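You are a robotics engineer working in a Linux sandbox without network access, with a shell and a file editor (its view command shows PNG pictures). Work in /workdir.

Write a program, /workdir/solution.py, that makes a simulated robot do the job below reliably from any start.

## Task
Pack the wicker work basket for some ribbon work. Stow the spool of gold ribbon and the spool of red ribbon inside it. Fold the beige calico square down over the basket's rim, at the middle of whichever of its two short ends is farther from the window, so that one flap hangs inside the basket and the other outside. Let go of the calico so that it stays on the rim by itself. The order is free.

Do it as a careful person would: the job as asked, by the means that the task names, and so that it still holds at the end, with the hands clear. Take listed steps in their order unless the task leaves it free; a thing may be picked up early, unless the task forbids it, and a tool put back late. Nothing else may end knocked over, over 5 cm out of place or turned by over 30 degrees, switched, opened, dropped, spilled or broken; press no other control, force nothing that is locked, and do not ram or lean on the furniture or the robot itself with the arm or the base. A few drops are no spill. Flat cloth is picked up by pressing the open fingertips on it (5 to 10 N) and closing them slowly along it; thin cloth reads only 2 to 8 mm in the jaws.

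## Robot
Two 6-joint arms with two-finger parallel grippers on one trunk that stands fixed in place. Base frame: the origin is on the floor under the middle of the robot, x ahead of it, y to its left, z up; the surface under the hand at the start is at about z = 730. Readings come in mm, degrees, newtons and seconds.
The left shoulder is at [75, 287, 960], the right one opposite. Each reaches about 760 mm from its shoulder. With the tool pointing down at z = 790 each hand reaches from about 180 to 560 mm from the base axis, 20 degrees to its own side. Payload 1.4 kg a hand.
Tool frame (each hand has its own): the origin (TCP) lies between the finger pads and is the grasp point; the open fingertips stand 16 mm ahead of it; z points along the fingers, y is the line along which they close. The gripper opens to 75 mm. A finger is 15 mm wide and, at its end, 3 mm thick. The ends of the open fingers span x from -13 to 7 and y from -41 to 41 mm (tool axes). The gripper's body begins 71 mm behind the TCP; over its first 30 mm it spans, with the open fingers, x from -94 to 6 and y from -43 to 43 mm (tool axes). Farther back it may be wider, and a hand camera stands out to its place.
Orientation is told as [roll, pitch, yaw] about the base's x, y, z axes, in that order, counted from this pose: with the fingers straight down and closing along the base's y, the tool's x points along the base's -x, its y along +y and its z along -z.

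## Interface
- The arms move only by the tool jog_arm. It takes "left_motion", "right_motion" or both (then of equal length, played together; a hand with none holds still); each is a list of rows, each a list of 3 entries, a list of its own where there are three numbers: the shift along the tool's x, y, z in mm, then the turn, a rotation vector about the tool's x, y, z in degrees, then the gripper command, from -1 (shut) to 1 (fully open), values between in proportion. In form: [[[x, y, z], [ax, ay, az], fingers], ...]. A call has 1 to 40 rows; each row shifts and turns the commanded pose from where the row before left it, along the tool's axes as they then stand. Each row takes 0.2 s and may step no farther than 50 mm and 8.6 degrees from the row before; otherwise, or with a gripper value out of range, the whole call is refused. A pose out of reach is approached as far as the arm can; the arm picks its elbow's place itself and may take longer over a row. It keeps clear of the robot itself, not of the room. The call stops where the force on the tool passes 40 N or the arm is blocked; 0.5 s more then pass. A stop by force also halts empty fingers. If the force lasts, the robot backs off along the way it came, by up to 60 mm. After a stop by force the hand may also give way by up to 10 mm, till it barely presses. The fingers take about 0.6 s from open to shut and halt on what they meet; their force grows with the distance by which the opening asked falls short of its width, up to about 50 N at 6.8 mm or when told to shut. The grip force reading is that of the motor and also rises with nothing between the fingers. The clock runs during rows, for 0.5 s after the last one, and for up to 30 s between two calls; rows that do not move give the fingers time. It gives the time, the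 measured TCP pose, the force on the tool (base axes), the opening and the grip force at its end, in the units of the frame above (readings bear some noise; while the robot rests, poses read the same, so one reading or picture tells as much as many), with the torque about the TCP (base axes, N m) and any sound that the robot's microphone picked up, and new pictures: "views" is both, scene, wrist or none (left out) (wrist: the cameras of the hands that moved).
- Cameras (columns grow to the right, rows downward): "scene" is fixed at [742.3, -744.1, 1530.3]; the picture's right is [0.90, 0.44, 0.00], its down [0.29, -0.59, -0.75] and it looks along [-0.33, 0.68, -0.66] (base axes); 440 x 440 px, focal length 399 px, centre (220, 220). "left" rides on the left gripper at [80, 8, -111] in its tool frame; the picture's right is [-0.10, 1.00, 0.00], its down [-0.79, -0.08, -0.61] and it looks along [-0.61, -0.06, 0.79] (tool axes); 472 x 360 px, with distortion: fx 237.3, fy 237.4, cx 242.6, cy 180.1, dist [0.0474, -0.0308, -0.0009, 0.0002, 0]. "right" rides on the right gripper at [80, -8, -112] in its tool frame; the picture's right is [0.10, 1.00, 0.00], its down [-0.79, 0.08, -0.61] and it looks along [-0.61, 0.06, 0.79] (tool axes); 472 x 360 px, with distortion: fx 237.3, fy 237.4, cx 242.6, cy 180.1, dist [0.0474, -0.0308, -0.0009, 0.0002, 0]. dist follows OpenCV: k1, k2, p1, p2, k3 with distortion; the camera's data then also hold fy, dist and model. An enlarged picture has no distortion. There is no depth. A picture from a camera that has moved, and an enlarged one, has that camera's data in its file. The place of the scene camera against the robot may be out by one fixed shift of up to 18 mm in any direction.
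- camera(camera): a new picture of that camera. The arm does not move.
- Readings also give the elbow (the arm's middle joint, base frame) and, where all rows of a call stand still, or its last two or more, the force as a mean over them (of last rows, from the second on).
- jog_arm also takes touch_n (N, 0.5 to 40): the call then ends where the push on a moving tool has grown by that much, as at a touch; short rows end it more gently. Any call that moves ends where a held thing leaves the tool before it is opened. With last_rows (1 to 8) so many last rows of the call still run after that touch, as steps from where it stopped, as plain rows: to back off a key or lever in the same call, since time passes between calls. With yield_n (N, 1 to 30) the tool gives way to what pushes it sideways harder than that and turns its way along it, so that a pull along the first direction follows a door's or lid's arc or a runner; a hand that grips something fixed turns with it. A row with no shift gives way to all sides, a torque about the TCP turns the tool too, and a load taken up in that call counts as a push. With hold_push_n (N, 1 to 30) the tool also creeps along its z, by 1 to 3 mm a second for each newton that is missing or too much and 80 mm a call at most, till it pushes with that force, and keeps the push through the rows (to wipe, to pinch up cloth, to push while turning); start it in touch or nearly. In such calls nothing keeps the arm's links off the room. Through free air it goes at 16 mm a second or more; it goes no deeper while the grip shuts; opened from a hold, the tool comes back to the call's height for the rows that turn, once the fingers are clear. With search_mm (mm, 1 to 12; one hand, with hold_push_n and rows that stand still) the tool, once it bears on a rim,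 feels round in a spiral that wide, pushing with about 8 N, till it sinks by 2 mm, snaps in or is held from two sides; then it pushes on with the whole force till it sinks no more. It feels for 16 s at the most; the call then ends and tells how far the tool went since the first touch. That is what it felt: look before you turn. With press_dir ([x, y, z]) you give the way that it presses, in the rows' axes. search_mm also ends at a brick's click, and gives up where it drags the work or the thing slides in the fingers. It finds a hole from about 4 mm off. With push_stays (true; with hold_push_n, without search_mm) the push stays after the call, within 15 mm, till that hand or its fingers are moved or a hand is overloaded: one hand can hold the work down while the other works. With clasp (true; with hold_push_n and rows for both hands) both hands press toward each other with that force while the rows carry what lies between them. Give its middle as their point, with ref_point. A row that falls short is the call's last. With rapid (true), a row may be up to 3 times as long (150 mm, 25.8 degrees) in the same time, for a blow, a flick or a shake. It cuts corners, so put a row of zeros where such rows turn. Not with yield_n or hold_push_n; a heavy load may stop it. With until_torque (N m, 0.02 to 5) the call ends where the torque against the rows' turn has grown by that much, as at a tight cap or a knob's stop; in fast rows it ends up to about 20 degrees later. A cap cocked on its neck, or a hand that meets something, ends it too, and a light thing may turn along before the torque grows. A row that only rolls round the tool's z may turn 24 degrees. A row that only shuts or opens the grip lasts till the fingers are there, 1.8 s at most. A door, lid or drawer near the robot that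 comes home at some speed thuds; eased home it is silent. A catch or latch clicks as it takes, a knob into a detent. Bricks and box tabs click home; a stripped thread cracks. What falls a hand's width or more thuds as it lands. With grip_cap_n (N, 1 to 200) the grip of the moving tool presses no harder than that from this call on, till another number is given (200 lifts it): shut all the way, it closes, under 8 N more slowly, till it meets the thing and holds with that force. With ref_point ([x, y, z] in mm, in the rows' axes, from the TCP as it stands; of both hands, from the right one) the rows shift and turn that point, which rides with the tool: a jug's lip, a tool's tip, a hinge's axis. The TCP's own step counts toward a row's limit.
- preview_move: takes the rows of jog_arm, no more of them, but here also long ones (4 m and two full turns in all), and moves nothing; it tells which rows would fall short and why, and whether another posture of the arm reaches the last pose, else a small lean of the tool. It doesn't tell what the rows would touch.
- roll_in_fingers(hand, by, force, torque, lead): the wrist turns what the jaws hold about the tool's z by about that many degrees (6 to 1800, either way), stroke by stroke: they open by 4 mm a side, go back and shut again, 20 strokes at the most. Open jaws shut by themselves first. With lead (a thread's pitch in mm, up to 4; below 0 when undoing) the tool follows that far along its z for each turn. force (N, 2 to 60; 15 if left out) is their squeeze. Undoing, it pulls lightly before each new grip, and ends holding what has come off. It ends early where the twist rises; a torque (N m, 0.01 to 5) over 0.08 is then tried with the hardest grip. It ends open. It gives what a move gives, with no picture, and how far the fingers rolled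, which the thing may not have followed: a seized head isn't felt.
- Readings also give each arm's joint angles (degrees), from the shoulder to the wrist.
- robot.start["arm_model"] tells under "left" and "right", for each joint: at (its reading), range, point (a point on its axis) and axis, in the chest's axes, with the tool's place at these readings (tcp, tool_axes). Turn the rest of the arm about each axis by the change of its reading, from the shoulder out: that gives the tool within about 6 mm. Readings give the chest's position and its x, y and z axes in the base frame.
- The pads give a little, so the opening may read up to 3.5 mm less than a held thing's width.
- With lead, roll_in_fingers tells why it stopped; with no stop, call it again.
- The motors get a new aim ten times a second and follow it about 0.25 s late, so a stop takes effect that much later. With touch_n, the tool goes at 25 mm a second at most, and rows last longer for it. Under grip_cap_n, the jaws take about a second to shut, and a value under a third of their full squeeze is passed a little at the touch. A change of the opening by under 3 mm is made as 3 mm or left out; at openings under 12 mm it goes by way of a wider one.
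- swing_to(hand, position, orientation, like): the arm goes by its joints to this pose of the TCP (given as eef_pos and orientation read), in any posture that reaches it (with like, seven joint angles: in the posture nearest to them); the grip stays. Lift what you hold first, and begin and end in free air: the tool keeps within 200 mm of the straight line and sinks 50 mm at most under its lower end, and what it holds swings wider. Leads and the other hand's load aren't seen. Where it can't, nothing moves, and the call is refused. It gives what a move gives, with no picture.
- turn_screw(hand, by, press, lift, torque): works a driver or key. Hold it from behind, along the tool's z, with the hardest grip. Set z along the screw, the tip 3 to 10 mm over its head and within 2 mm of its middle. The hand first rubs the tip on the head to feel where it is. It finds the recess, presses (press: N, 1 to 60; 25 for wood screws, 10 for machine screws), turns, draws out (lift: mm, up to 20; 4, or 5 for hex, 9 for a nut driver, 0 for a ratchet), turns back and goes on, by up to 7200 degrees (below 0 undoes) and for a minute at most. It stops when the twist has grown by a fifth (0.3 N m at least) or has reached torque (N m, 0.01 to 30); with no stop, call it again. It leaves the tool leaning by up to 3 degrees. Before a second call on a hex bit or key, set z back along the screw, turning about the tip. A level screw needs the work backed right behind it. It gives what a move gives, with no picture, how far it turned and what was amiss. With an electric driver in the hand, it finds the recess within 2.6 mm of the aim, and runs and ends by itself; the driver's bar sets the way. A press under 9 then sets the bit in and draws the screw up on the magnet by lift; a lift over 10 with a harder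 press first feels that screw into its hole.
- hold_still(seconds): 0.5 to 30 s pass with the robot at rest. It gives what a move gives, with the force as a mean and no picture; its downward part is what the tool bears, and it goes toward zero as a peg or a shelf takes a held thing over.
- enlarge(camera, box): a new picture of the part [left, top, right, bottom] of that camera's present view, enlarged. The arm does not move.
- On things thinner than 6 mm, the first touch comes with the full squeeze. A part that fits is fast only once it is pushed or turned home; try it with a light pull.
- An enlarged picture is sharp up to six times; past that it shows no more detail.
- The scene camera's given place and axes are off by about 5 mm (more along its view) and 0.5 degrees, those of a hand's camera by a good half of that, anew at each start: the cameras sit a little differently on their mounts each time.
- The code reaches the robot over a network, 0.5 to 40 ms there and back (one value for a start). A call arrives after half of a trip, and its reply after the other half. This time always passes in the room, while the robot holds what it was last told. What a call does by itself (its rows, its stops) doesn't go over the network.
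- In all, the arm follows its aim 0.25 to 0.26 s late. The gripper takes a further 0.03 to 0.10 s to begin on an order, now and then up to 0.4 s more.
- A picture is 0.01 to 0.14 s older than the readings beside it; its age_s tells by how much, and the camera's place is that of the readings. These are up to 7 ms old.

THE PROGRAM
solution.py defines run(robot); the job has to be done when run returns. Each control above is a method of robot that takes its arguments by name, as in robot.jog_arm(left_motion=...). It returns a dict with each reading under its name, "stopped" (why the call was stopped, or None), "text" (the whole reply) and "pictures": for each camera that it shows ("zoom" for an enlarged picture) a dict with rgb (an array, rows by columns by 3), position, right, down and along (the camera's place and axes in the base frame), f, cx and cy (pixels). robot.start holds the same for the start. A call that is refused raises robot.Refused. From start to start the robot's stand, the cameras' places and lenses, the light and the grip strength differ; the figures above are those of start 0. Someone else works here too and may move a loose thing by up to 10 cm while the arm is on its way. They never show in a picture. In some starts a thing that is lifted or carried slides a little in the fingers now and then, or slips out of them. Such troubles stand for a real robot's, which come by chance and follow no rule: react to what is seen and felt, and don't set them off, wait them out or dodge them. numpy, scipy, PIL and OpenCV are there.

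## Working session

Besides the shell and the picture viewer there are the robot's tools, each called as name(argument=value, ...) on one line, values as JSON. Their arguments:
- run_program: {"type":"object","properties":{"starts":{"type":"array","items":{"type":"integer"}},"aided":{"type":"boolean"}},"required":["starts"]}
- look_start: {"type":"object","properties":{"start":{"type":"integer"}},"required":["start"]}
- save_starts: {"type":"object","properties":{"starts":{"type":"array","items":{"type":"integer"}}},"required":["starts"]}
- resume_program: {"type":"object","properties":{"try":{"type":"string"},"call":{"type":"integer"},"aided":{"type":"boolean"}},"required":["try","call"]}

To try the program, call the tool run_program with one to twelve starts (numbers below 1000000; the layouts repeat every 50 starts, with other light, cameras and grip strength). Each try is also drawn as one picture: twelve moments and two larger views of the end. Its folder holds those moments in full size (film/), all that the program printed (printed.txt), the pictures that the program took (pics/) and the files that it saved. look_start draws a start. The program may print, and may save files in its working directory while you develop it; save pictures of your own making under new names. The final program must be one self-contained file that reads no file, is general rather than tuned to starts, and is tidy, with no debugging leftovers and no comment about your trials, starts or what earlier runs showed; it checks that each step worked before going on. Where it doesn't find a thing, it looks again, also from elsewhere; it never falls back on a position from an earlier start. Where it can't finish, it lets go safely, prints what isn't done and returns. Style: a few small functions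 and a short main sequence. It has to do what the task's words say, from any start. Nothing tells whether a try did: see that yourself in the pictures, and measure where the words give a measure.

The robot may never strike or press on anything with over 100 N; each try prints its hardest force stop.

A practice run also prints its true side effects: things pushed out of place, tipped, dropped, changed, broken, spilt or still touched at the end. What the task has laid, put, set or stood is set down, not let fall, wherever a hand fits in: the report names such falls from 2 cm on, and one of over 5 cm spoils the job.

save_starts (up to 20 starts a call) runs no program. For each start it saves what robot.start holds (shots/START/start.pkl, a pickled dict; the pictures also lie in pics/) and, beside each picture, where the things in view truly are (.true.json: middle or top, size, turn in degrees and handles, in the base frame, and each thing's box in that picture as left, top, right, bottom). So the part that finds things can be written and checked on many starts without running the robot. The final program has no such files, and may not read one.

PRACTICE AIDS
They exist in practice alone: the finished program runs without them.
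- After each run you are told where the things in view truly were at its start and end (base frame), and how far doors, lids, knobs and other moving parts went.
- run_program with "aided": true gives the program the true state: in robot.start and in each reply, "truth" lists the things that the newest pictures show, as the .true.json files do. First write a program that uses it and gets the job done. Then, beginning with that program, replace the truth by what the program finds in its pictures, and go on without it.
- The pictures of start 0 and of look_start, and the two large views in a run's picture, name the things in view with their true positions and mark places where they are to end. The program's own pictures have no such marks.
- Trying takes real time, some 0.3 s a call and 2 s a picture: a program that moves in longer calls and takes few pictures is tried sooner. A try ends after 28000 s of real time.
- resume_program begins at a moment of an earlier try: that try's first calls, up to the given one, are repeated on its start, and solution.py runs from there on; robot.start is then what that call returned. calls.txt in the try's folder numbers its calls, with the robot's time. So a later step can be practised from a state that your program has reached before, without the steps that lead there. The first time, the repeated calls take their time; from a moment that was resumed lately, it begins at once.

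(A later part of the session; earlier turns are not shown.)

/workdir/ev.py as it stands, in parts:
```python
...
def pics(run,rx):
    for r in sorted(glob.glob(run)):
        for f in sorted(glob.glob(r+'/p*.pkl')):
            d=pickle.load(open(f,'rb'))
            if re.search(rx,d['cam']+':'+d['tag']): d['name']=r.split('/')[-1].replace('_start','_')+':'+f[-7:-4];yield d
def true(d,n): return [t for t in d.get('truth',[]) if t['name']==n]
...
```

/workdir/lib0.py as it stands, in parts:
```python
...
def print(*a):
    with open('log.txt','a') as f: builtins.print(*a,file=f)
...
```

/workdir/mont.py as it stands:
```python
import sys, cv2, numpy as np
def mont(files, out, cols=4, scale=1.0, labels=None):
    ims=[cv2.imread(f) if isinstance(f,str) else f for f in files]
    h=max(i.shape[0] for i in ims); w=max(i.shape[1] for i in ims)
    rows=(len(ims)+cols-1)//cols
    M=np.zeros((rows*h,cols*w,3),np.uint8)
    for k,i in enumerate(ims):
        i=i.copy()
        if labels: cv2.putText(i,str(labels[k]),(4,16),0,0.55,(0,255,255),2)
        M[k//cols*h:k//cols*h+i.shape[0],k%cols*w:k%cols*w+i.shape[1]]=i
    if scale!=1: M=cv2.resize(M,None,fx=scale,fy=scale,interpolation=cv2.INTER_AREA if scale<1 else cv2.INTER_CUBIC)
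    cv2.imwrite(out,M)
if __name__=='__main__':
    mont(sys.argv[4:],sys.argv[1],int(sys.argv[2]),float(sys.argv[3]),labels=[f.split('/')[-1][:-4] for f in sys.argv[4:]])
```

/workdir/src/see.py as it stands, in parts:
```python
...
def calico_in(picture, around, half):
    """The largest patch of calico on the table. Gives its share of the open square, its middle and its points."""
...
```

```bash
cd /workdir && cat src/job.py
```

```text
# ---------------------------------------------------------------- finding things

class Bench:
    """The two arms, the cameras and what has been seen of the things."""

    def __init__(self, robot):
        self.robot = robot
        self.left, self.right = Arm(robot, 'left'), Arm(robot, 'right')
        self.scene_offset = np.zeros(3)
        self.window = None  # its bearing
        self.basket = self.first_seen = self.home = None  # the basket now, at first, and before it was slid
        self.spools = {}  # colour: its middle and axis, as last seen on the table
        self.stowed = {}  # colour: its middle, in the basket's own axes
        self.handled = set()

    def scene(self, around, half):
        """The scene camera's picture of the table round a point, with the camera's place corrected."""
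        whole = self.robot.start['pictures']['scene']
        corners = [at_height(around - self.scene_offset + half * heading(a), z) for a in range(0, 360, 30) for z in (TABLE, RIM)]
        pixels, size = project(whole, corners), np.array(whole['rgb'].shape[1::-1])
        low = np.clip(pixels.min(0), 0, size - 80)
        high = np.clip(pixels.max(0), low + 80, size)
        picture = self.robot.enlarge(camera='scene', box=[int(v) for v in (*low, *high)])['pictures']['zoom']
        return dict(picture, position=picture['position'] + self.scene_offset)

    def search(self, name, seek, around, enough):
        """Looks widely and then closely with the scene camera and, failing that, with each hand's."""
        hands = sorted((self.left, self.right), key=lambda arm: apart(arm.shoulder, around))
        for start in (around, WORK_AREA):
            for arm in (None, *hands):
                look = arm.overview if arm else self.scene
                guess = seek(look(start, 450), start, 450)[1]
                found = seek(look(guess, 220), guess, 260)
                if arm:
                    arm.park()
                if found[0] > enough:
                    return found[1:]
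        raise Trouble(f'{name} is not to be seen')

    def find_basket(self):
        self.basket = self.search('the basket', basket_in, self.basket.centre if self.basket else WORK_AREA, 0.42)[1]
        self.first_seen = self.first_seen or self.basket
        return self.basket

    def bare_share(self, corners):
        """How much bare table shows where a thing with these corners was seen. An arm in the way adds nothing."""
        view = View(self.scene(corners.mean(0), 220), corners.mean(0), 260)
        return mean_under(view.stuff('wood'), cv2.erode(view.silhouette(corners), np.ones((7, 7))))

    def check_basket(self):
        if self.bare_share(self.basket.corners()) > 0.06:
            raise Trouble('the basket has moved')

    def find_spool(self, colour):
        """The spool's middle and axis. Once it has been handled it may lie on its side."""
        axes = [UP] + [heading(a) for a in range(0, 180, 10) if colour in self.handled]
        around = self.spools[colour][0] if colour in self.spools else WORK_AREA
        self.spools[colour] = self.search(f'the {colour} spool', lambda *where: spool_in(*where, colour, axes), around, 0.42)
        return self.spools[colour]


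def find_window(bench):
    """Looks round the room with the hand cameras for the window's bearing."""
    for arm, toward in ((bench.left, -10), (bench.right, 0), (bench.left, 60), (bench.right, -60)):
        arm.travel((at_height(arm.shoulder + 420 * heading(toward), 1180), attitude(toward, 80)))
        share, direction = window_in(arm.picture())
        arm.park()
        if share > 0.02:
            bench.window = direction
            return
    raise Trouble('the window is not to be seen')


def sight_spool(arm, middle, toward, tilt):
    """Hovers behind a standing spool until two looks agree. Gives its top as this hand measures it."""
    top, last = at_height(middle, TABLE + SPOOL_HEIGHT), None
    tilt = min(tilt, 42)
    hover = lambda back, up: arm.near(top - back * heading(toward) + up * UP, attitude(toward, tilt))
    arm.travel(hover(90, tilt + 60))
    for _ in range(8):
        arm.move(hover(55, tilt + 22))
        fit, top = flange_in(arm.picture(), top)
        if fit < 0.42 or abs(top[2] - TABLE - SPOOL_HEIGHT) > 35:
            raise Trouble('no spool stands where it was seen')
        if last is not None and np.linalg.norm(top - last) < 3.5:
            return top
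        last = top
    raise Trouble('the spool does not keep still')


def align_scene_camera(bench):
    """Corrects the scene camera's place by a spool that both it and the right hand see."""
    arm = bench.right

    def scene_sighting(middle):
        picture = bench.scene(middle, 120)
        fit, top = flange_in(picture, at_height(middle, TABLE + SPOOL_HEIGHT))
        ray = top - picture['position']
        return fit, top + ray * (TABLE + SPOOL_HEIGHT - top[2]) / ray[2]

    for colour in ('gold', 'red'):
        middle, _ = bench.find_spool(colour)
        fit, before = scene_sighting(middle)
        if fit > 0.6:
            top = sight_spool(arm, middle, arm.facing(middle), 32)
            arm.park()
            fit, after = scene_sighting(top)
            if fit < 0.6 or apart(before, after) > 5:
                raise Trouble('the spool has moved')
            bench.scene_offset = at_height(bench.scene_offset + top - after, 0)
            return


# ---------------------------------------------------------------- the calico

PINCH_OPENING = 66.0
PINCH_FROM_EDGE = PINCH_OPENING / 2 + 7
PINCH_TILT = -3.0
FOLD_RADIUS = 58.0


def hover_over_calico(bench):
    """Brings the open left hand low over the middle of the calico's edge next to the basket. Gives the spot."""
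    arm, basket = bench.left, bench.basket
    points = bench.search('the calico', calico_in, basket.point(-300), 0.06)[1]
    bare = bench.bare_share(points)
    along, across, _ = basket.local(points).T
    along, across = np.percentile(along, 99) - PINCH_FROM_EDGE, np.percentile(across, [3, 97]).mean()
    arm.opening = PINCH_OPENING
    for look in range(4):
        along = min(along, -BASKET_HALF[0] - 60)
        spot = at_height(basket.point(along, across), TABLE)
        if look == 0:
            arm.travel(arm.pose(spot + 150 * UP, basket.yaw, -90, PINCH_TILT))
        arm.arrive(arm.pose(spot + 38 * UP, basket.yaw, -90, PINCH_TILT), step=15)
        edge = calico_edge_in(arm.picture(), spot, basket.axes[0])
        if edge is None or abs(edge - PINCH_FROM_EDGE) < 4:
            break
        along += edge - PINCH_FROM_EDGE
    if bench.bare_share(points) > bare + 0.06:
        raise Trouble('the calico has moved')
    return spot


def pinch_calico(bench):
    """Presses the fingertips on the calico, closes them slowly along it and lifts the fold that they gather."""
    arm, spot = bench.left, hover_over_calico(bench)
    above = lambda height: arm.pose(spot + height * UP, bench.basket.yaw, -90, PINCH_TILT)
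    arm.move(above(20), step=8)
    arm.fingers(PINCH_OPENING, 7, hold_push_n=8)
    arm.opening = 0
    bench.handled.add('calico')
    arm.play([(np.zeros(3), np.zeros(3), opening) for opening in [*np.linspace(PINCH_OPENING, 0, 21)[1:], 0]], hold_push_n=8)
    arm.way_back = [above(120), above(35)]
    arm.move((arm.pos + 50 * UP, arm.axes))
    if arm.width < 0.8:
        raise Trouble('the pinch took no cloth')


def fold_over_rim(bench):
    """Draws the pinched calico up the near wall and down into the basket, and lets go."""
    arm, basket = bench.left, bench.basket

    def tips_at(inward, up):
        tips = basket.point(inward - RIM_LINE, 6, up)
        axes = arm.pose(tips + 10 * UP, basket.yaw, -90, 10)[1]
        return arm.pose(tips - 16 * axes[:, 2], basket.yaw, -90, 10)

    end = min(130, 150 - arm.least_tilt(basket.point(FOLD_RADIUS - RIM_LINE), basket.yaw, -90))
    arc = [tips_at(FOLD_RADIUS * np.sin(a), FOLD_RADIUS * np.cos(a)) for a in np.radians([37, *np.linspace(60, end, 4)])]
    way_out = [tips_at(FOLD_RADIUS, 15), tips_at(FOLD_RADIUS - 10, 80)]
    arm.move(tips_at(-90, 40))
    bench.check_basket()
    arm.move(tips_at(-45, 75), tips_at(0, 82), tips_at(30, 82))
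    arm.arrive(arc[0], within=5)
    arm.arrive(*arc[1:], within=5)
    arm.way_back = []
    arm.fingers(20)
    arm.move(*way_out, step=12)


def calico_hangs(bench):
    """Whether the calico covers the middle of the near wall from the rim down, with little of it on the table.

    The rest of the square then has to hang inside.
    """
    arm, basket = bench.left, bench.basket
    arm.travel(arm.pose(basket.point(-RIM_LINE - 90, 0, 100), basket.yaw, 0, 12))
    view = View(arm.picture(), basket.point(-RIM_LINE), 200, scale=1.5)
    arm.park()
    cloth = view.stuff('cloth')

    def covered(along, up, half_width):
        patch = [basket.point(a, across, z) for a, z in zip(along, up) for across in (-half_width, half_width)]
        return mean_under(cloth, view.silhouette(patch))

    return covered((-150, -150), (-8, -38), 25) > 0.6 and covered((-200, -230), (-90, -90), 60) < 0.6


def hang_calico(bench):
    basket = bench.find_basket()
    if bench.window is None:
        find_window(bench)
    if heading(bench.window) @ basket.axes[0] < 0:
        raise Trouble('the end farther from the window is out of reach')
    if 'calico' not in bench.handled or not calico_hangs(bench):
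        pinch_calico(bench)
        fold_over_rim(bench)
        bench.left.park()
        bench.find_basket()
        if not calico_hangs(bench):
            raise Trouble('the calico does not hang on the rim')


# ---------------------------------------------------------------- the basket

def slide_basket(bench, goal):
    """One stroke: takes the basket by the middle of its near end and slides it toward the goal."""
    arm, basket = bench.left, bench.basket
    start, end = (b.point(-RIM_LINE - 6, 0, -12) for b in (basket, goal))
    lean_for = lambda: max(arm.least_tilt(p + 6 * UP, b.yaw, -90) for p, b in ((start, basket), (end, goal)))
    if lean_for() > 28 and apart(start, end) > 150:
        end = start + (end - start) * 130 / apart(start, end)
    tilt = lean_for()
    grip, release = arm.pose(start, basket.yaw, -90, tilt), arm.pose(end, goal.yaw, -90, tilt)
    arm.opening = 64
    arm.travel(arm.near(start + 130 * UP, grip[1]))
    arm.arrive(arm.near(start + 55 * UP, grip[1]), step=15, within=5)
    bench.check_basket()
    arm.arrive(grip)
    arm.fingers(0, 3, grip_cap_n=20)
    if not 5 < arm.width < 40:
        raise Trouble('the jaws did not take the rim')
    if bench.home is None:
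        bench.home = basket
    arm.arrive((start + 6 * UP, grip[1]), (end + 6 * UP, release[1]), release, step=9, within=4)
    arm.move((arm.pos + 12 * heading(bearing(start - end)), arm.axes))  # eases the soft wrist, or it springs on
    arm.fingers(64)
    arm.move((arm.pos - 70 * arm.axes[:, 2], arm.axes))
    arm.park()


def bring_basket(bench, choose_place):
    """Slides the basket until it is near the place that choose_place names."""
    for strokes in range(4):
        basket = bench.find_basket()
        place = choose_place()
        if apart(basket.centre, place.centre) < (22 if strokes else 12) and abs(basket.yaw - place.yaw) < (12 if strokes else 3):
            return
        slide_basket(bench, place)
    raise Trouble('the basket does not come to its place')


def place_for_packing(bench, colour):
    """Where the basket is best packed: where it is, or drawn past the spools to where the calico lay."""
    now, first = bench.basket, bench.first_seen
    waiting = {other: middle for other, (middle, _) in bench.spools.items() if other not in bench.stowed}

    def gap(place, part):
        between = Basket(now.centre + part * (place.centre - now.centre), now.yaw + part * (place.yaw - now.yaw))
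        return min(between.outside(middle) for middle in waiting.values()) - SPOOL_RADIUS

    def cost(place):
        trial = copy.copy(bench)
        trial.basket = place
        picks = sum(plan_pick(trial, other)[0] * (1 if other == colour else 0.5) for other in waiting)
        if place is now:
            return picks
        least = min(gap(place, part) for part in (0.3, 0.5, 0.75, 1))
        return picks + 20 + 0.02 * apart(place.centre, now.centre) + max(0, 20 - least) + 500 * (least < min(gap(now, 0), 12) - 4)

    places = [Basket(first.point(-pull, aside), first.yaw) for pull in range(0, 241, 20) for aside in (0, 15, 30)]
    return min([now] + [place for place in places if place.point(-RIM_LINE)[0] > 295], key=cost)


def return_basket(bench):
    if bench.home:
        bring_basket(bench, lambda: bench.home)


# ---------------------------------------------------------------- the spools

SPOTS = [(15, -28), (-52, 28), (-52, -28), (15, 28), (-52, 0), (60, -28), (60, 28)]
FLANGE_IN_JAWS = np.array([-8.0, 0.0, -6.0])
CORE_IN_JAWS = np.array([-12.0, 0.0, 4.0])
HAND_OUTLINE = np.array(
    [[x, y, z] for y in (-41, 41) for z in np.linspace(16, -71, 7) for x in (7, -13 + 0.93 * (z - 16))]
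    + [[80 + x, y, -111 + z] for x in (-15, 15) for y in (-22, 0, 22) for z in (-15, 15)])


def clearance(bench, colour, *poses):
    """How far the open hand and its camera stay from the table, the basket's wall and the other spool."""
    points = np.vstack([pos + HAND_OUTLINE @ axes.T for pos, axes in poses])
    gap = lambda level, top: np.hypot(np.maximum(level, 0), np.maximum(points[:, 2] - top, 0)).min()
    gaps = [gap(np.abs(bench.basket.outside(points) + 9) - 9, RIM), gap(0, TABLE - 8)]
    for other, (middle, _) in bench.spools.items():
        middle = bench.basket.point(*bench.stowed[other]) if other in bench.stowed else middle
        if other != colour:
            gaps.append(gap(np.linalg.norm((points - middle)[:, :2], axis=1) - SPOOL_RADIUS, FLOOR + SPOOL_HEIGHT))
    return min(gaps)


class Grasp:
    """A way to hold a spool: a standing one across its top flange, a lying one across its core."""

    def __init__(self, arm, toward, tilt, twist, standing):
        self.arm, self.toward, self.tilt, self.twist, self.standing = arm, toward, tilt, twist, standing
        self.axes = attitude(toward, tilt, twist)

    def at(self, middle, back=0.0, up=0.0):
        """The hand's pose for a spool with this middle, or so far back and up from it."""
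        hold = middle + SPOOL_HEIGHT / 2 * UP - self.axes @ FLANGE_IN_JAWS if self.standing else middle - self.axes @ CORE_IN_JAWS
        return hold - back * heading(self.toward) + up * UP, self.axes

    def approach(self, middle, run_up):
        """The poses before the hold: level from behind a flange, so that it centres itself, else along the fingers."""
        if self.standing:
            return [self.arm.near(*self.at(middle, run_up, 50)), self.at(middle, run_up)]
        return [self.at(middle, d * np.sin(np.radians(self.tilt)), d * np.cos(np.radians(self.tilt))) for d in (110, 55)]


def plan_pick(bench, colour):
    """The grasp that leans least, keeps clear and reaches on into the basket. Gives its cost, itself and its run-up."""
    middle, axis = bench.spools[colour]
    plans, standing = [(300, None, 0)], axis[2] > 0.5
    for arm in (bench.right, bench.left):
        spots = [bench.basket.point(*spot, -18) for spot in SPOTS[:2]]
        stretch = max(0, max(arm.least_tilt(spot, arm.facing(spot), tilt=30) for spot in spots) - 34)
        for turn in range(-30, 31, 10):
            toward = arm.facing(middle) + turn
            for tilt in range(32 if standing else 0, 72, 2):
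                along = attitude(toward, tilt).T @ axis
                twist = 0 if standing else (90 - bearing(along)) % 180 - 90
                grasp = Grasp(arm, toward, tilt, twist, standing)
                if arm.reaches(*grasp.at(middle)):
                    for run_up in (42, 22):
                        gap = clearance(bench, colour, *grasp.approach(middle, run_up), grasp.at(middle))
                        cost = tilt + 0.3 * abs(turn) - 0.4 * run_up + 3 * arm.sign + 3 * max(0, 14 - gap) + 4 * stretch
                        plans += [(cost, grasp, run_up)] * int(gap > 1)
                    break
    return min(plans, key=lambda plan: plan[0])


def plan_place(bench, colour, held):
    """A free spot in the basket, and the grasp turned so that it reaches there and keeps clear."""
    plans, arm = [], held.arm
    for rank, spot in enumerate(SPOTS):
        middle = at_height(bench.basket.point(*spot), FLOOR + SPOOL_HEIGHT / 2)
        if all(apart(spot, other) > 80 for other in bench.stowed.values()):
            for turn in range(-20, 21, 10):
                for change in range(-26, 13, 2):
                    grasp = Grasp(arm, arm.facing(middle) + turn, held.tilt + change, held.twist, held.standing)
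                    if arm.reaches(*grasp.at(middle)):
                        gap = clearance(bench, colour, grasp.at(middle), grasp.at(middle, 20, 30))
                        cost = 10 * rank + 0.3 * abs(turn) + abs(change) + 3 * max(0, 14 - gap)
                        plans += [(cost, grasp, middle)] * int(gap > 1)
    if not plans:
        raise Trouble(f'no free spot in the basket is in reach for the {colour} spool')
    return min(plans, key=lambda plan: plan[0])[1:]


def pick_spool(bench, colour):
    """Takes the spool and lifts it higher than the rim. Gives the grasp and the hand's error in height."""
    (middle, axis), grasp = bench.spools[colour], plan_pick(bench, colour)[1]
    if grasp is None:
        raise Trouble(f'no hand gets at the {colour} spool')
    arm = grasp.arm
    if grasp.standing:
        seen = sight_spool(arm, middle, grasp.toward, grasp.tilt) - SPOOL_HEIGHT / 2 * UP
    else:
        arm.travel(arm.near(*grasp.at(middle, 60, 130)))
        fit, seen, axis = spool_in(arm.picture(), middle, 110, colour, [heading(a) for a in range(0, 180, 5)])
        seen = seen if fit > 0.3 else middle
    bench.spools[colour] = at_height(seen, middle[2]), axis
    _, grasp, run_up = plan_pick(bench, colour)
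    if grasp is None or grasp.arm is not arm or apart(seen, middle) > 30:
        raise Trouble('the spool has moved')
    bench.handled.add(colour)
    plan_place(bench, colour, grasp)
    arm.arrive(*grasp.approach(seen, run_up))
    arm.arrive(grasp.at(seen), step=8)
    arm.fingers(0, 5, grip_cap_n=16)
    if arm.width < (62 if grasp.standing else 45):
        raise Trouble('the jaws did not take the spool')
    lift = [arm.near(*grasp.at(seen, back, up)) for back, up in ((0, 25), (15, 122))]
    arm.way_back = [*lift[::-1], grasp.at(seen)]
    arm.move(*lift)
    return grasp, seen[2] - middle[2]


def place_spool(bench, colour, held, height_error):
    """Sets the held spool down on the basket's floor, lets go and looks that it stays there."""
    arm = held.arm
    bench.check_basket()
    grasp, middle = plan_place(bench, colour, held)
    goal = middle + height_error * UP
    over = arm.pose(grasp.at(goal, 5, 112)[0], grasp.toward, grasp.twist, grasp.tilt)
    arm.arrive(over, step=18, within=6)
    arm.way_back.insert(0, over)
    bench.check_basket()
    arm.arrive(arm.pose(grasp.at(goal, 0, 25)[0], grasp.toward, grasp.twist, grasp.tilt), step=12)
    arm.arrive(grasp.at(goal, 0, -3), step=6, within=4)
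    arm.way_back = []
    arm.fingers(JAWS, 3)
    arm.move(grasp.at(goal, 20, 30), arm.near(*grasp.at(goal, 50, 80)), step=10)
    if held.standing:
        fit, top = flange_in(arm.picture(), goal + SPOOL_HEIGHT / 2 * UP)
        if fit > 0.42 and bench.basket.outside(top) < -30:
            bench.stowed[colour] = bench.basket.local(top)
    arm.park()


def stow_spool(bench, colour):
    """Stows the spool wherever it is now: after a mishap it may lie on its side, or in the basket already."""
    for again in (False, True):
        if colour in bench.stowed:
            return
        middle, _ = bench.find_spool(colour)
        if bench.find_basket().outside(middle) < -20:
            bench.stowed[colour] = bench.basket.local(middle)
            return
        if again:
            raise Trouble('the spool did not stay in the basket')
        bring_basket(bench, lambda: place_for_packing(bench, colour))
        place_spool(bench, colour, *pick_spool(bench, colour))


# ---------------------------------------------------------------- the job

def attempt(bench, step, *details, tries=4):
    """Tries a step until it works, with the hands cleared in between. Gives the last trouble, if it never did."""
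    for _ in range(tries):
        try:
            return step(bench, *details)
        except (Trouble, bench.robot.Refused) as error:
            trouble = str(error)
        for arm in (bench.left, bench.right) * 2:
            try:
                arm.withdraw()
            except (Trouble, bench.robot.Refused):
                pass
    return trouble


def survey(bench):
    for arm in (bench.left, bench.right):
        arm.park()
    align_scene_camera(bench)
    bench.find_spool('red')


def run(robot):
    bench = Bench(robot)
    attempt(bench, survey)
    troubles = {'calico on the rim': attempt(bench, hang_calico, tries=6)}
    for colour in ('gold', 'red'):
        troubles[f'{colour} spool in the basket'] = attempt(bench, stow_spool, colour, tries=6)
    troubles['basket back in its place'] = attempt(bench, return_basket)
    troubles['calico on the rim'] = attempt(bench, hang_calico, tries=3)
    for part, trouble in troubles.items():
        print(f'NOT DONE: {part}: {trouble}' if trouble else f'done: {part}')
```

```bash
cd /workdir && cat src/dev.py b.sh sm.py ends.py pk2.py ev.py
```

```text
# ================= dev harness
import pickle, builtins
def log(*a):
    with open('log.txt','a') as f: builtins.print(*a,file=f)
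class Spy:
    def __init__(s,robot):
        s.r=robot;s.start=robot.start;s.Refused=robot.Refused;s.n=0;s.tag='';s.last=robot.start;s.k=0
    def __getattr__(s,name):
        f=getattr(s.r,name)
        def call(**k):
            import sys
            fr=sys._getframe(1);names=[]
            while fr and len(names)<5 and fr.f_code.co_name not in('run','_run'): names.append(fr.f_code.co_name);fr=fr.f_back
            tag='<'.join(n for n in names if n not in('play','<listcomp>','<genexpr>'))
            try: r=f(**k)
            except s.Refused as e:
                log('REFUSED',tag,e);raise
            s.n+=1;s.last=r
            if name=='jog_arm':
                for h in('left','right'):
                    if h+'_motion' in k:
                        log(s.n,tag,h[0],'t',r['time'],'n',len(k[h+'_motion']),r[h+'_eef_pos'],r[h+'_orientation'],'F',r[h+'_wrist_force'],'w',r[h+'_gripper_width'],r[h+'_gripper_force'],'q',np.int32(r[h+'_joint angles']).tolist(),r['stopped'] or '',[l for l in r['text'].split('\n') if 'sound' in l or 'short' in l] or '')
            for cam,p in (r.get('pictures') or {}).items():
                s.k+=1
                d={a:b for a,b in r.items() if a not in('pictures','text')};d['pic']=p;d['tag']=tag;d['cam']=k.get('camera',cam)
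                pickle.dump(d,open(f'p{s.k:03d}.pkl','wb'));log(s.n,'   pic',s.k,d['cam'],tag)
            return r
        return call
def _ti(self,*a):
    Exception.__init__(self,*a);log('TROUBLE',*a)
Trouble.__init__=_ti
def _wrap(name):
    f=globals()[name]
    def g(*a,**k):
        r=f(*a,**k)
        def sh(v):
            if isinstance(v,Basket): return (int(v.centre[0]),int(v.centre[1]),'yaw',round(float(v.yaw),1))
            if isinstance(v,Grasp): return (v.arm.side,round(float(v.toward)),v.tilt,round(float(v.twist)),bool(v.standing))
            if isinstance(v,np.ndarray): return np.round(v,1).tolist() if v.size<4 else v.shape
            if isinstance(v,(float,np.floating)): return round(float(v),3)
            return v
        log('      =',name,[x for x in a if isinstance(x,str)],[sh(v) for v in r] if isinstance(r,tuple) else sh(r))
        return r
    globals()[name]=g
for _n in('basket_in','spool_in','flange_in','calico_in','window_in','calico_hangs','plan_place','calico_edge_in','place_for_packing','pick_spool'): _wrap(_n)
_bs=Bench.bare_share
def _bs2(self,c):
    r=_bs(self,c);log('      = bare',round(float(r),3));return r
Bench.bare_share=_bs2
_run=run
def run(robot):
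    spy=Spy(robot)
    log('START',start_id(robot))
    try: _run(spy)
    except Exception:
        import traceback;log(traceback.format_exc());raise
cd /workdir && python3 mk.py src/head.py src/arm.py src/see.py src/job.py src/dev.py && python3 -c "import ast;ast.parse(open('solution.py').read())" && echo built
import sys,glob,re,os
# summary of runs: troubles and key figures
for d in sorted(glob.glob(sys.argv[1]),key=lambda s:(s.split('_')[0],int(s.split('start')[-1]))):
    if not os.path.exists(d+'/log.txt'): print(d,'no log');continue
    L=open(d+'/log.txt').read().split('\n');n='';out=[]
    for l in L:
        m=re.match(r'(\d+) ',l)
        if m: n=m.group(1)
        if l.startswith('TROUBLE') or l.startswith('REFUSED') or 'Error' in l: out.append(f'[{n}] '+l.replace('TROUBLE ','')[:70])
        m=re.search(r'\[["\'](.*(sound|short).*)',l)
        if m and not (out and out[-1].endswith('SHORT')): out.append(f'[{n}] '+('SHORT' if 'short' in l else m.group(1)[:70]))
        m=re.search(r'= calico_edge_in \[\] (.*)',l)
        if m: out.append('e'+m.group(1))
        m=re.search(r'^\d+ pinch_calico.* w ([\d.]+)',l)
        if m: out.append('w'+m.group(1))
    print(d.split('/')[-1],' '.join(out))
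import sys,glob,pickle,cv2,re,numpy as np
from mont import mont
# last calico_hangs picture and last basket zoom of each run
ims=[];L=[]
for run in sorted(glob.glob(sys.argv[1]),key=lambda s:int(s.split('start')[-1])):
    last={}
    for f in sorted(glob.glob(run+'/p*.pkl')):
        d=pickle.load(open(f,'rb'))
        if 'calico_hangs' in d['tag'] and d['cam']!='scene': last['h']=d
        if 'find_basket' in d['tag'] and d['cam']=='scene': last['s']=d
    for k in 'sh':
        if k in last:
            im=last[k]['pic']['rgb'][:,:,::-1];h,w=im.shape[:2]
            if k=='h': im=im[int(h*.08):int(h*.68),int(w*.22):int(w*.8)][::-1,::-1]
            else: im=im[int(h*.08):int(h*.92),int(w*.08):int(w*.92)]
            im=np.uint8(255*np.clip(im/np.percentile(im,99.5),0,1)**.8)
            ims.append(cv2.resize(im,(320,240),interpolation=cv2.INTER_AREA));L.append(run.split('start')[-1])
mont(ims,'view/a.png',int(sys.argv[2]) if len(sys.argv)>2 else 4,float(sys.argv[3]) if len(sys.argv)>3 else 1,L)
import sys,pickle,glob,cv2,re
from mont import mont
# pk2.py runglob regex cols scale  : montage of all pictures whose tag matches
ims=[];L=[]
for run in sorted(glob.glob(sys.argv[1])):
    for f in sorted(glob.glob(run+'/p*.pkl')):
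        d=pickle.load(open(f,'rb'))
        if not re.search(sys.argv[2],d['cam']+':'+d['tag']): continue
        im=d['pic']['rgb'][:,:,::-1].copy();k=min(360/im.shape[0],400/im.shape[1]);im=cv2.resize(im,None,fx=k,fy=k,interpolation=cv2.INTER_AREA)
        ims.append(im);L.append(run.split('start')[-1]+' '+f[-7:-4])
mont(ims,'view/a.png',int(sys.argv[3]),float(sys.argv[4]),L)
import pickle,json,glob,time,re,numpy as np,cv2
from mont import mont
exec(open('src/head.py').read());exec(open('src/see.py').read())
np.set_printoptions(precision=2,suppress=True,linewidth=170)
def shot(i):
    s=pickle.load(open(f'shots/{i}/start.pkl','rb'))
    b=np.array([t for t in json.load(open(f'shots/{i}/pics/000_scene.true.json'))['things'] if t['name']=='work basket'][0]['centre'])*[1,1,0]
    return s['pictures']['scene'],b
def pics(run,rx):
    for r in sorted(glob.glob(run)):
        for f in sorted(glob.glob(r+'/p*.pkl')):
            d=pickle.load(open(f,'rb'))
            if re.search(rx,d['cam']+':'+d['tag']): d['name']=r.split('/')[-1].replace('_start','_')+':'+f[-7:-4];yield d
def true(d,n): return [t for t in d.get('truth',[]) if t['name']==n]
def pct(n,v): print(n.ljust(12),*np.percentile(np.array(v,float),[0,5,50,95,100],axis=0).T)
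def viz(view):
    im=np.dstack([view.stuff('flange')+view.stuff('calico')*.5,view.stuff('wicker')*.7+view.stuff('calico')+view.stuff('gold'),view.stuff('wood')*.3+view.stuff('red')+view.stuff('gold')])
    return np.uint8(np.clip(im,0,1)*255)[::-1].copy()
```

```bash
cd /workdir && cat > ev9.py <<'E'
from ev import *
# near / far calico edge as the scene camera sees it, against the truth
import collections
seen=set()
for d in pics('runs/01[568]_*','scene:.*search<hover_over_calico'):
    run=d['name'].split(':')[0]
    t=true(d,'calico square') or [t for t in d.get('truth',[]) if 'calico' in t['name']]
    if not t: continue
    k=(run,); 
    n=sum(1 for s in seen if s[0]==run); seen.add((run,n))
    if n!=1: continue
    c=np.array(t[0]['centre']);p=d['pic']
    sh,m,pts=calico_in(p,c,260)
    if not len(pts): print(d['name'],'none');continue
    lo,hi=np.percentile(pts[:,0],[1,99])
    print(d['name'],'eye',np.int32(p['position']),'share %.2f'%sh,'len %.0f'%(hi-lo),'wid %.0f'%np.diff(np.percentile(pts[:,1],[1,99]))[0],'near %.0f far %.0f'%(lo-c[0],hi-c[0]))
E
python3 ev9.py
```

```text
018_11:013 eye [1234 -674 1655] share 0.88 len 176 wid 198 near -122 far 54
018_12:015 eye [ 623  529 1459] share 0.94 len 190 wid 192 near -98 far 92
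018_13:013 eye [ 244 -606 1620] share 0.96 len 190 wid 192 near -86 far 104
018_14:014 eye [ 345 -659 1642] share 0.94 len 190 wid 192 near -98 far 92
018_15:025 eye [ 268 -578 1626] share 0.97 len 192 wid 194 near -114 far 78
018_16:013 eye [1239    6 1378] share 0.68 len 134 wid 194 near -84 far 50
018_18:013 eye [ 845 -660 1557] share 0.95 len 192 wid 190 near -94 far 98
018_2:013 eye [ 691 -674 1599] share 0.97 len 194 wid 194 near -116 far 78
018_3:013 eye [1047 -465 1353] share 0.77 len 172 wid 194 near -106 far 66
018_5:013 eye [ 591 -800 1394] share 0.95 len 190 wid 190 near -84 far 106
```

View /workdir/start0/pics/000_scene.png

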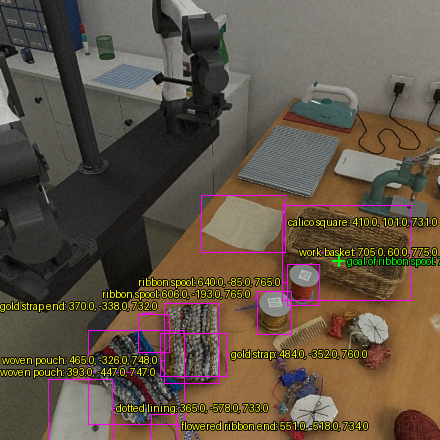

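```bash
cd /workdir && python3 sm.py 'runs/018_*' | cut -c1-200; cat > ev10.py <<'E'
from ev import *
seen=set()
for d in pics('runs/018_*','scene:.*search<hover_over_calico'):
    run=d['name'].split(':')[0]
    n=sum(1 for s in seen if s[0]==run); seen.add((run,n))
    if n!=1: continue
    c=np.array(true(d,'calico square')[0]['centre']);p=d['pic']
    sh,m,pts=calico_in(p,c,260)
    lo,hi=np.percentile(pts[:,0],[1,99]); mid=pts[np.abs(pts[:,1]-np.percentile(pts[:,1],[3,97]).mean())<25]
    print(d['name'],'len %.0f'%(hi-lo),'mid strip near %.0f far %.0f'%(mid[:,0].min()-lo,mid[:,0].max()-lo), true(d,'calico square')[0].get('size'))
E
python3 ev10.py
```

```text
018_start2 e47 e41 w0.0 [35] the pinch took no cloth e53 e48 e47 e46 w0.0 [62] the pinch took no cloth e69 e70 e70 e69 w2.0 [102] the calico does not hang on the rim eNone w0.0 [119] stopped in row 20
018_start3 e66 e40 w0.0 [34] the pinch took no cloth e64 e39 w1.6 [81] no spool stands where it was seen [92] no spool stands where it was seen [103] no spool stands where it was seen [116] no spool s
018_start5 e39 w1.6 [123] the spool has moved
018_start11 e65 e39 w1.6
018_start12 e41 w1.7 [111] the spool has moved [131] the spool has moved [151] the spool has moved [171] the spool has moved [189] the spool has moved [209] the spool has moved
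018_start13 e35 e40 w1.8
018_start14 e35 e41 w1.6
018_start15 [10] no spool stands where it was seen [20] no spool stands where it was seen [30] no spool stands where it was seen [40] no spool stands where it was seen e63 e41 w1.8 [77] the calico doe
018_start16 eNone w4.8 [48] the calico does not hang on the rim eNone w0.0 [67] the pinch took no cloth
018_start18 e38 w4.7
018_11:013 len 176 mid strip near -2 far 170 None
018_12:015 len 190 mid strip near -2 far 196 None
018_13:013 len 190 mid strip near -4 far 196 None
018_14:014 len 190 mid strip near -2 far 196 None
018_15:025 len 192 mid strip near -2 far 198 None
018_16:013 len 134 mid strip near -2 far 134 None
018_18:013 len 192 mid strip near -2 far 198 None
018_2:013 len 194 mid strip near -2 far 200 None
018_3:013 len 172 mid strip near -2 far 146 None
018_5:013 len 190 mid strip near -4 far 196 None
```

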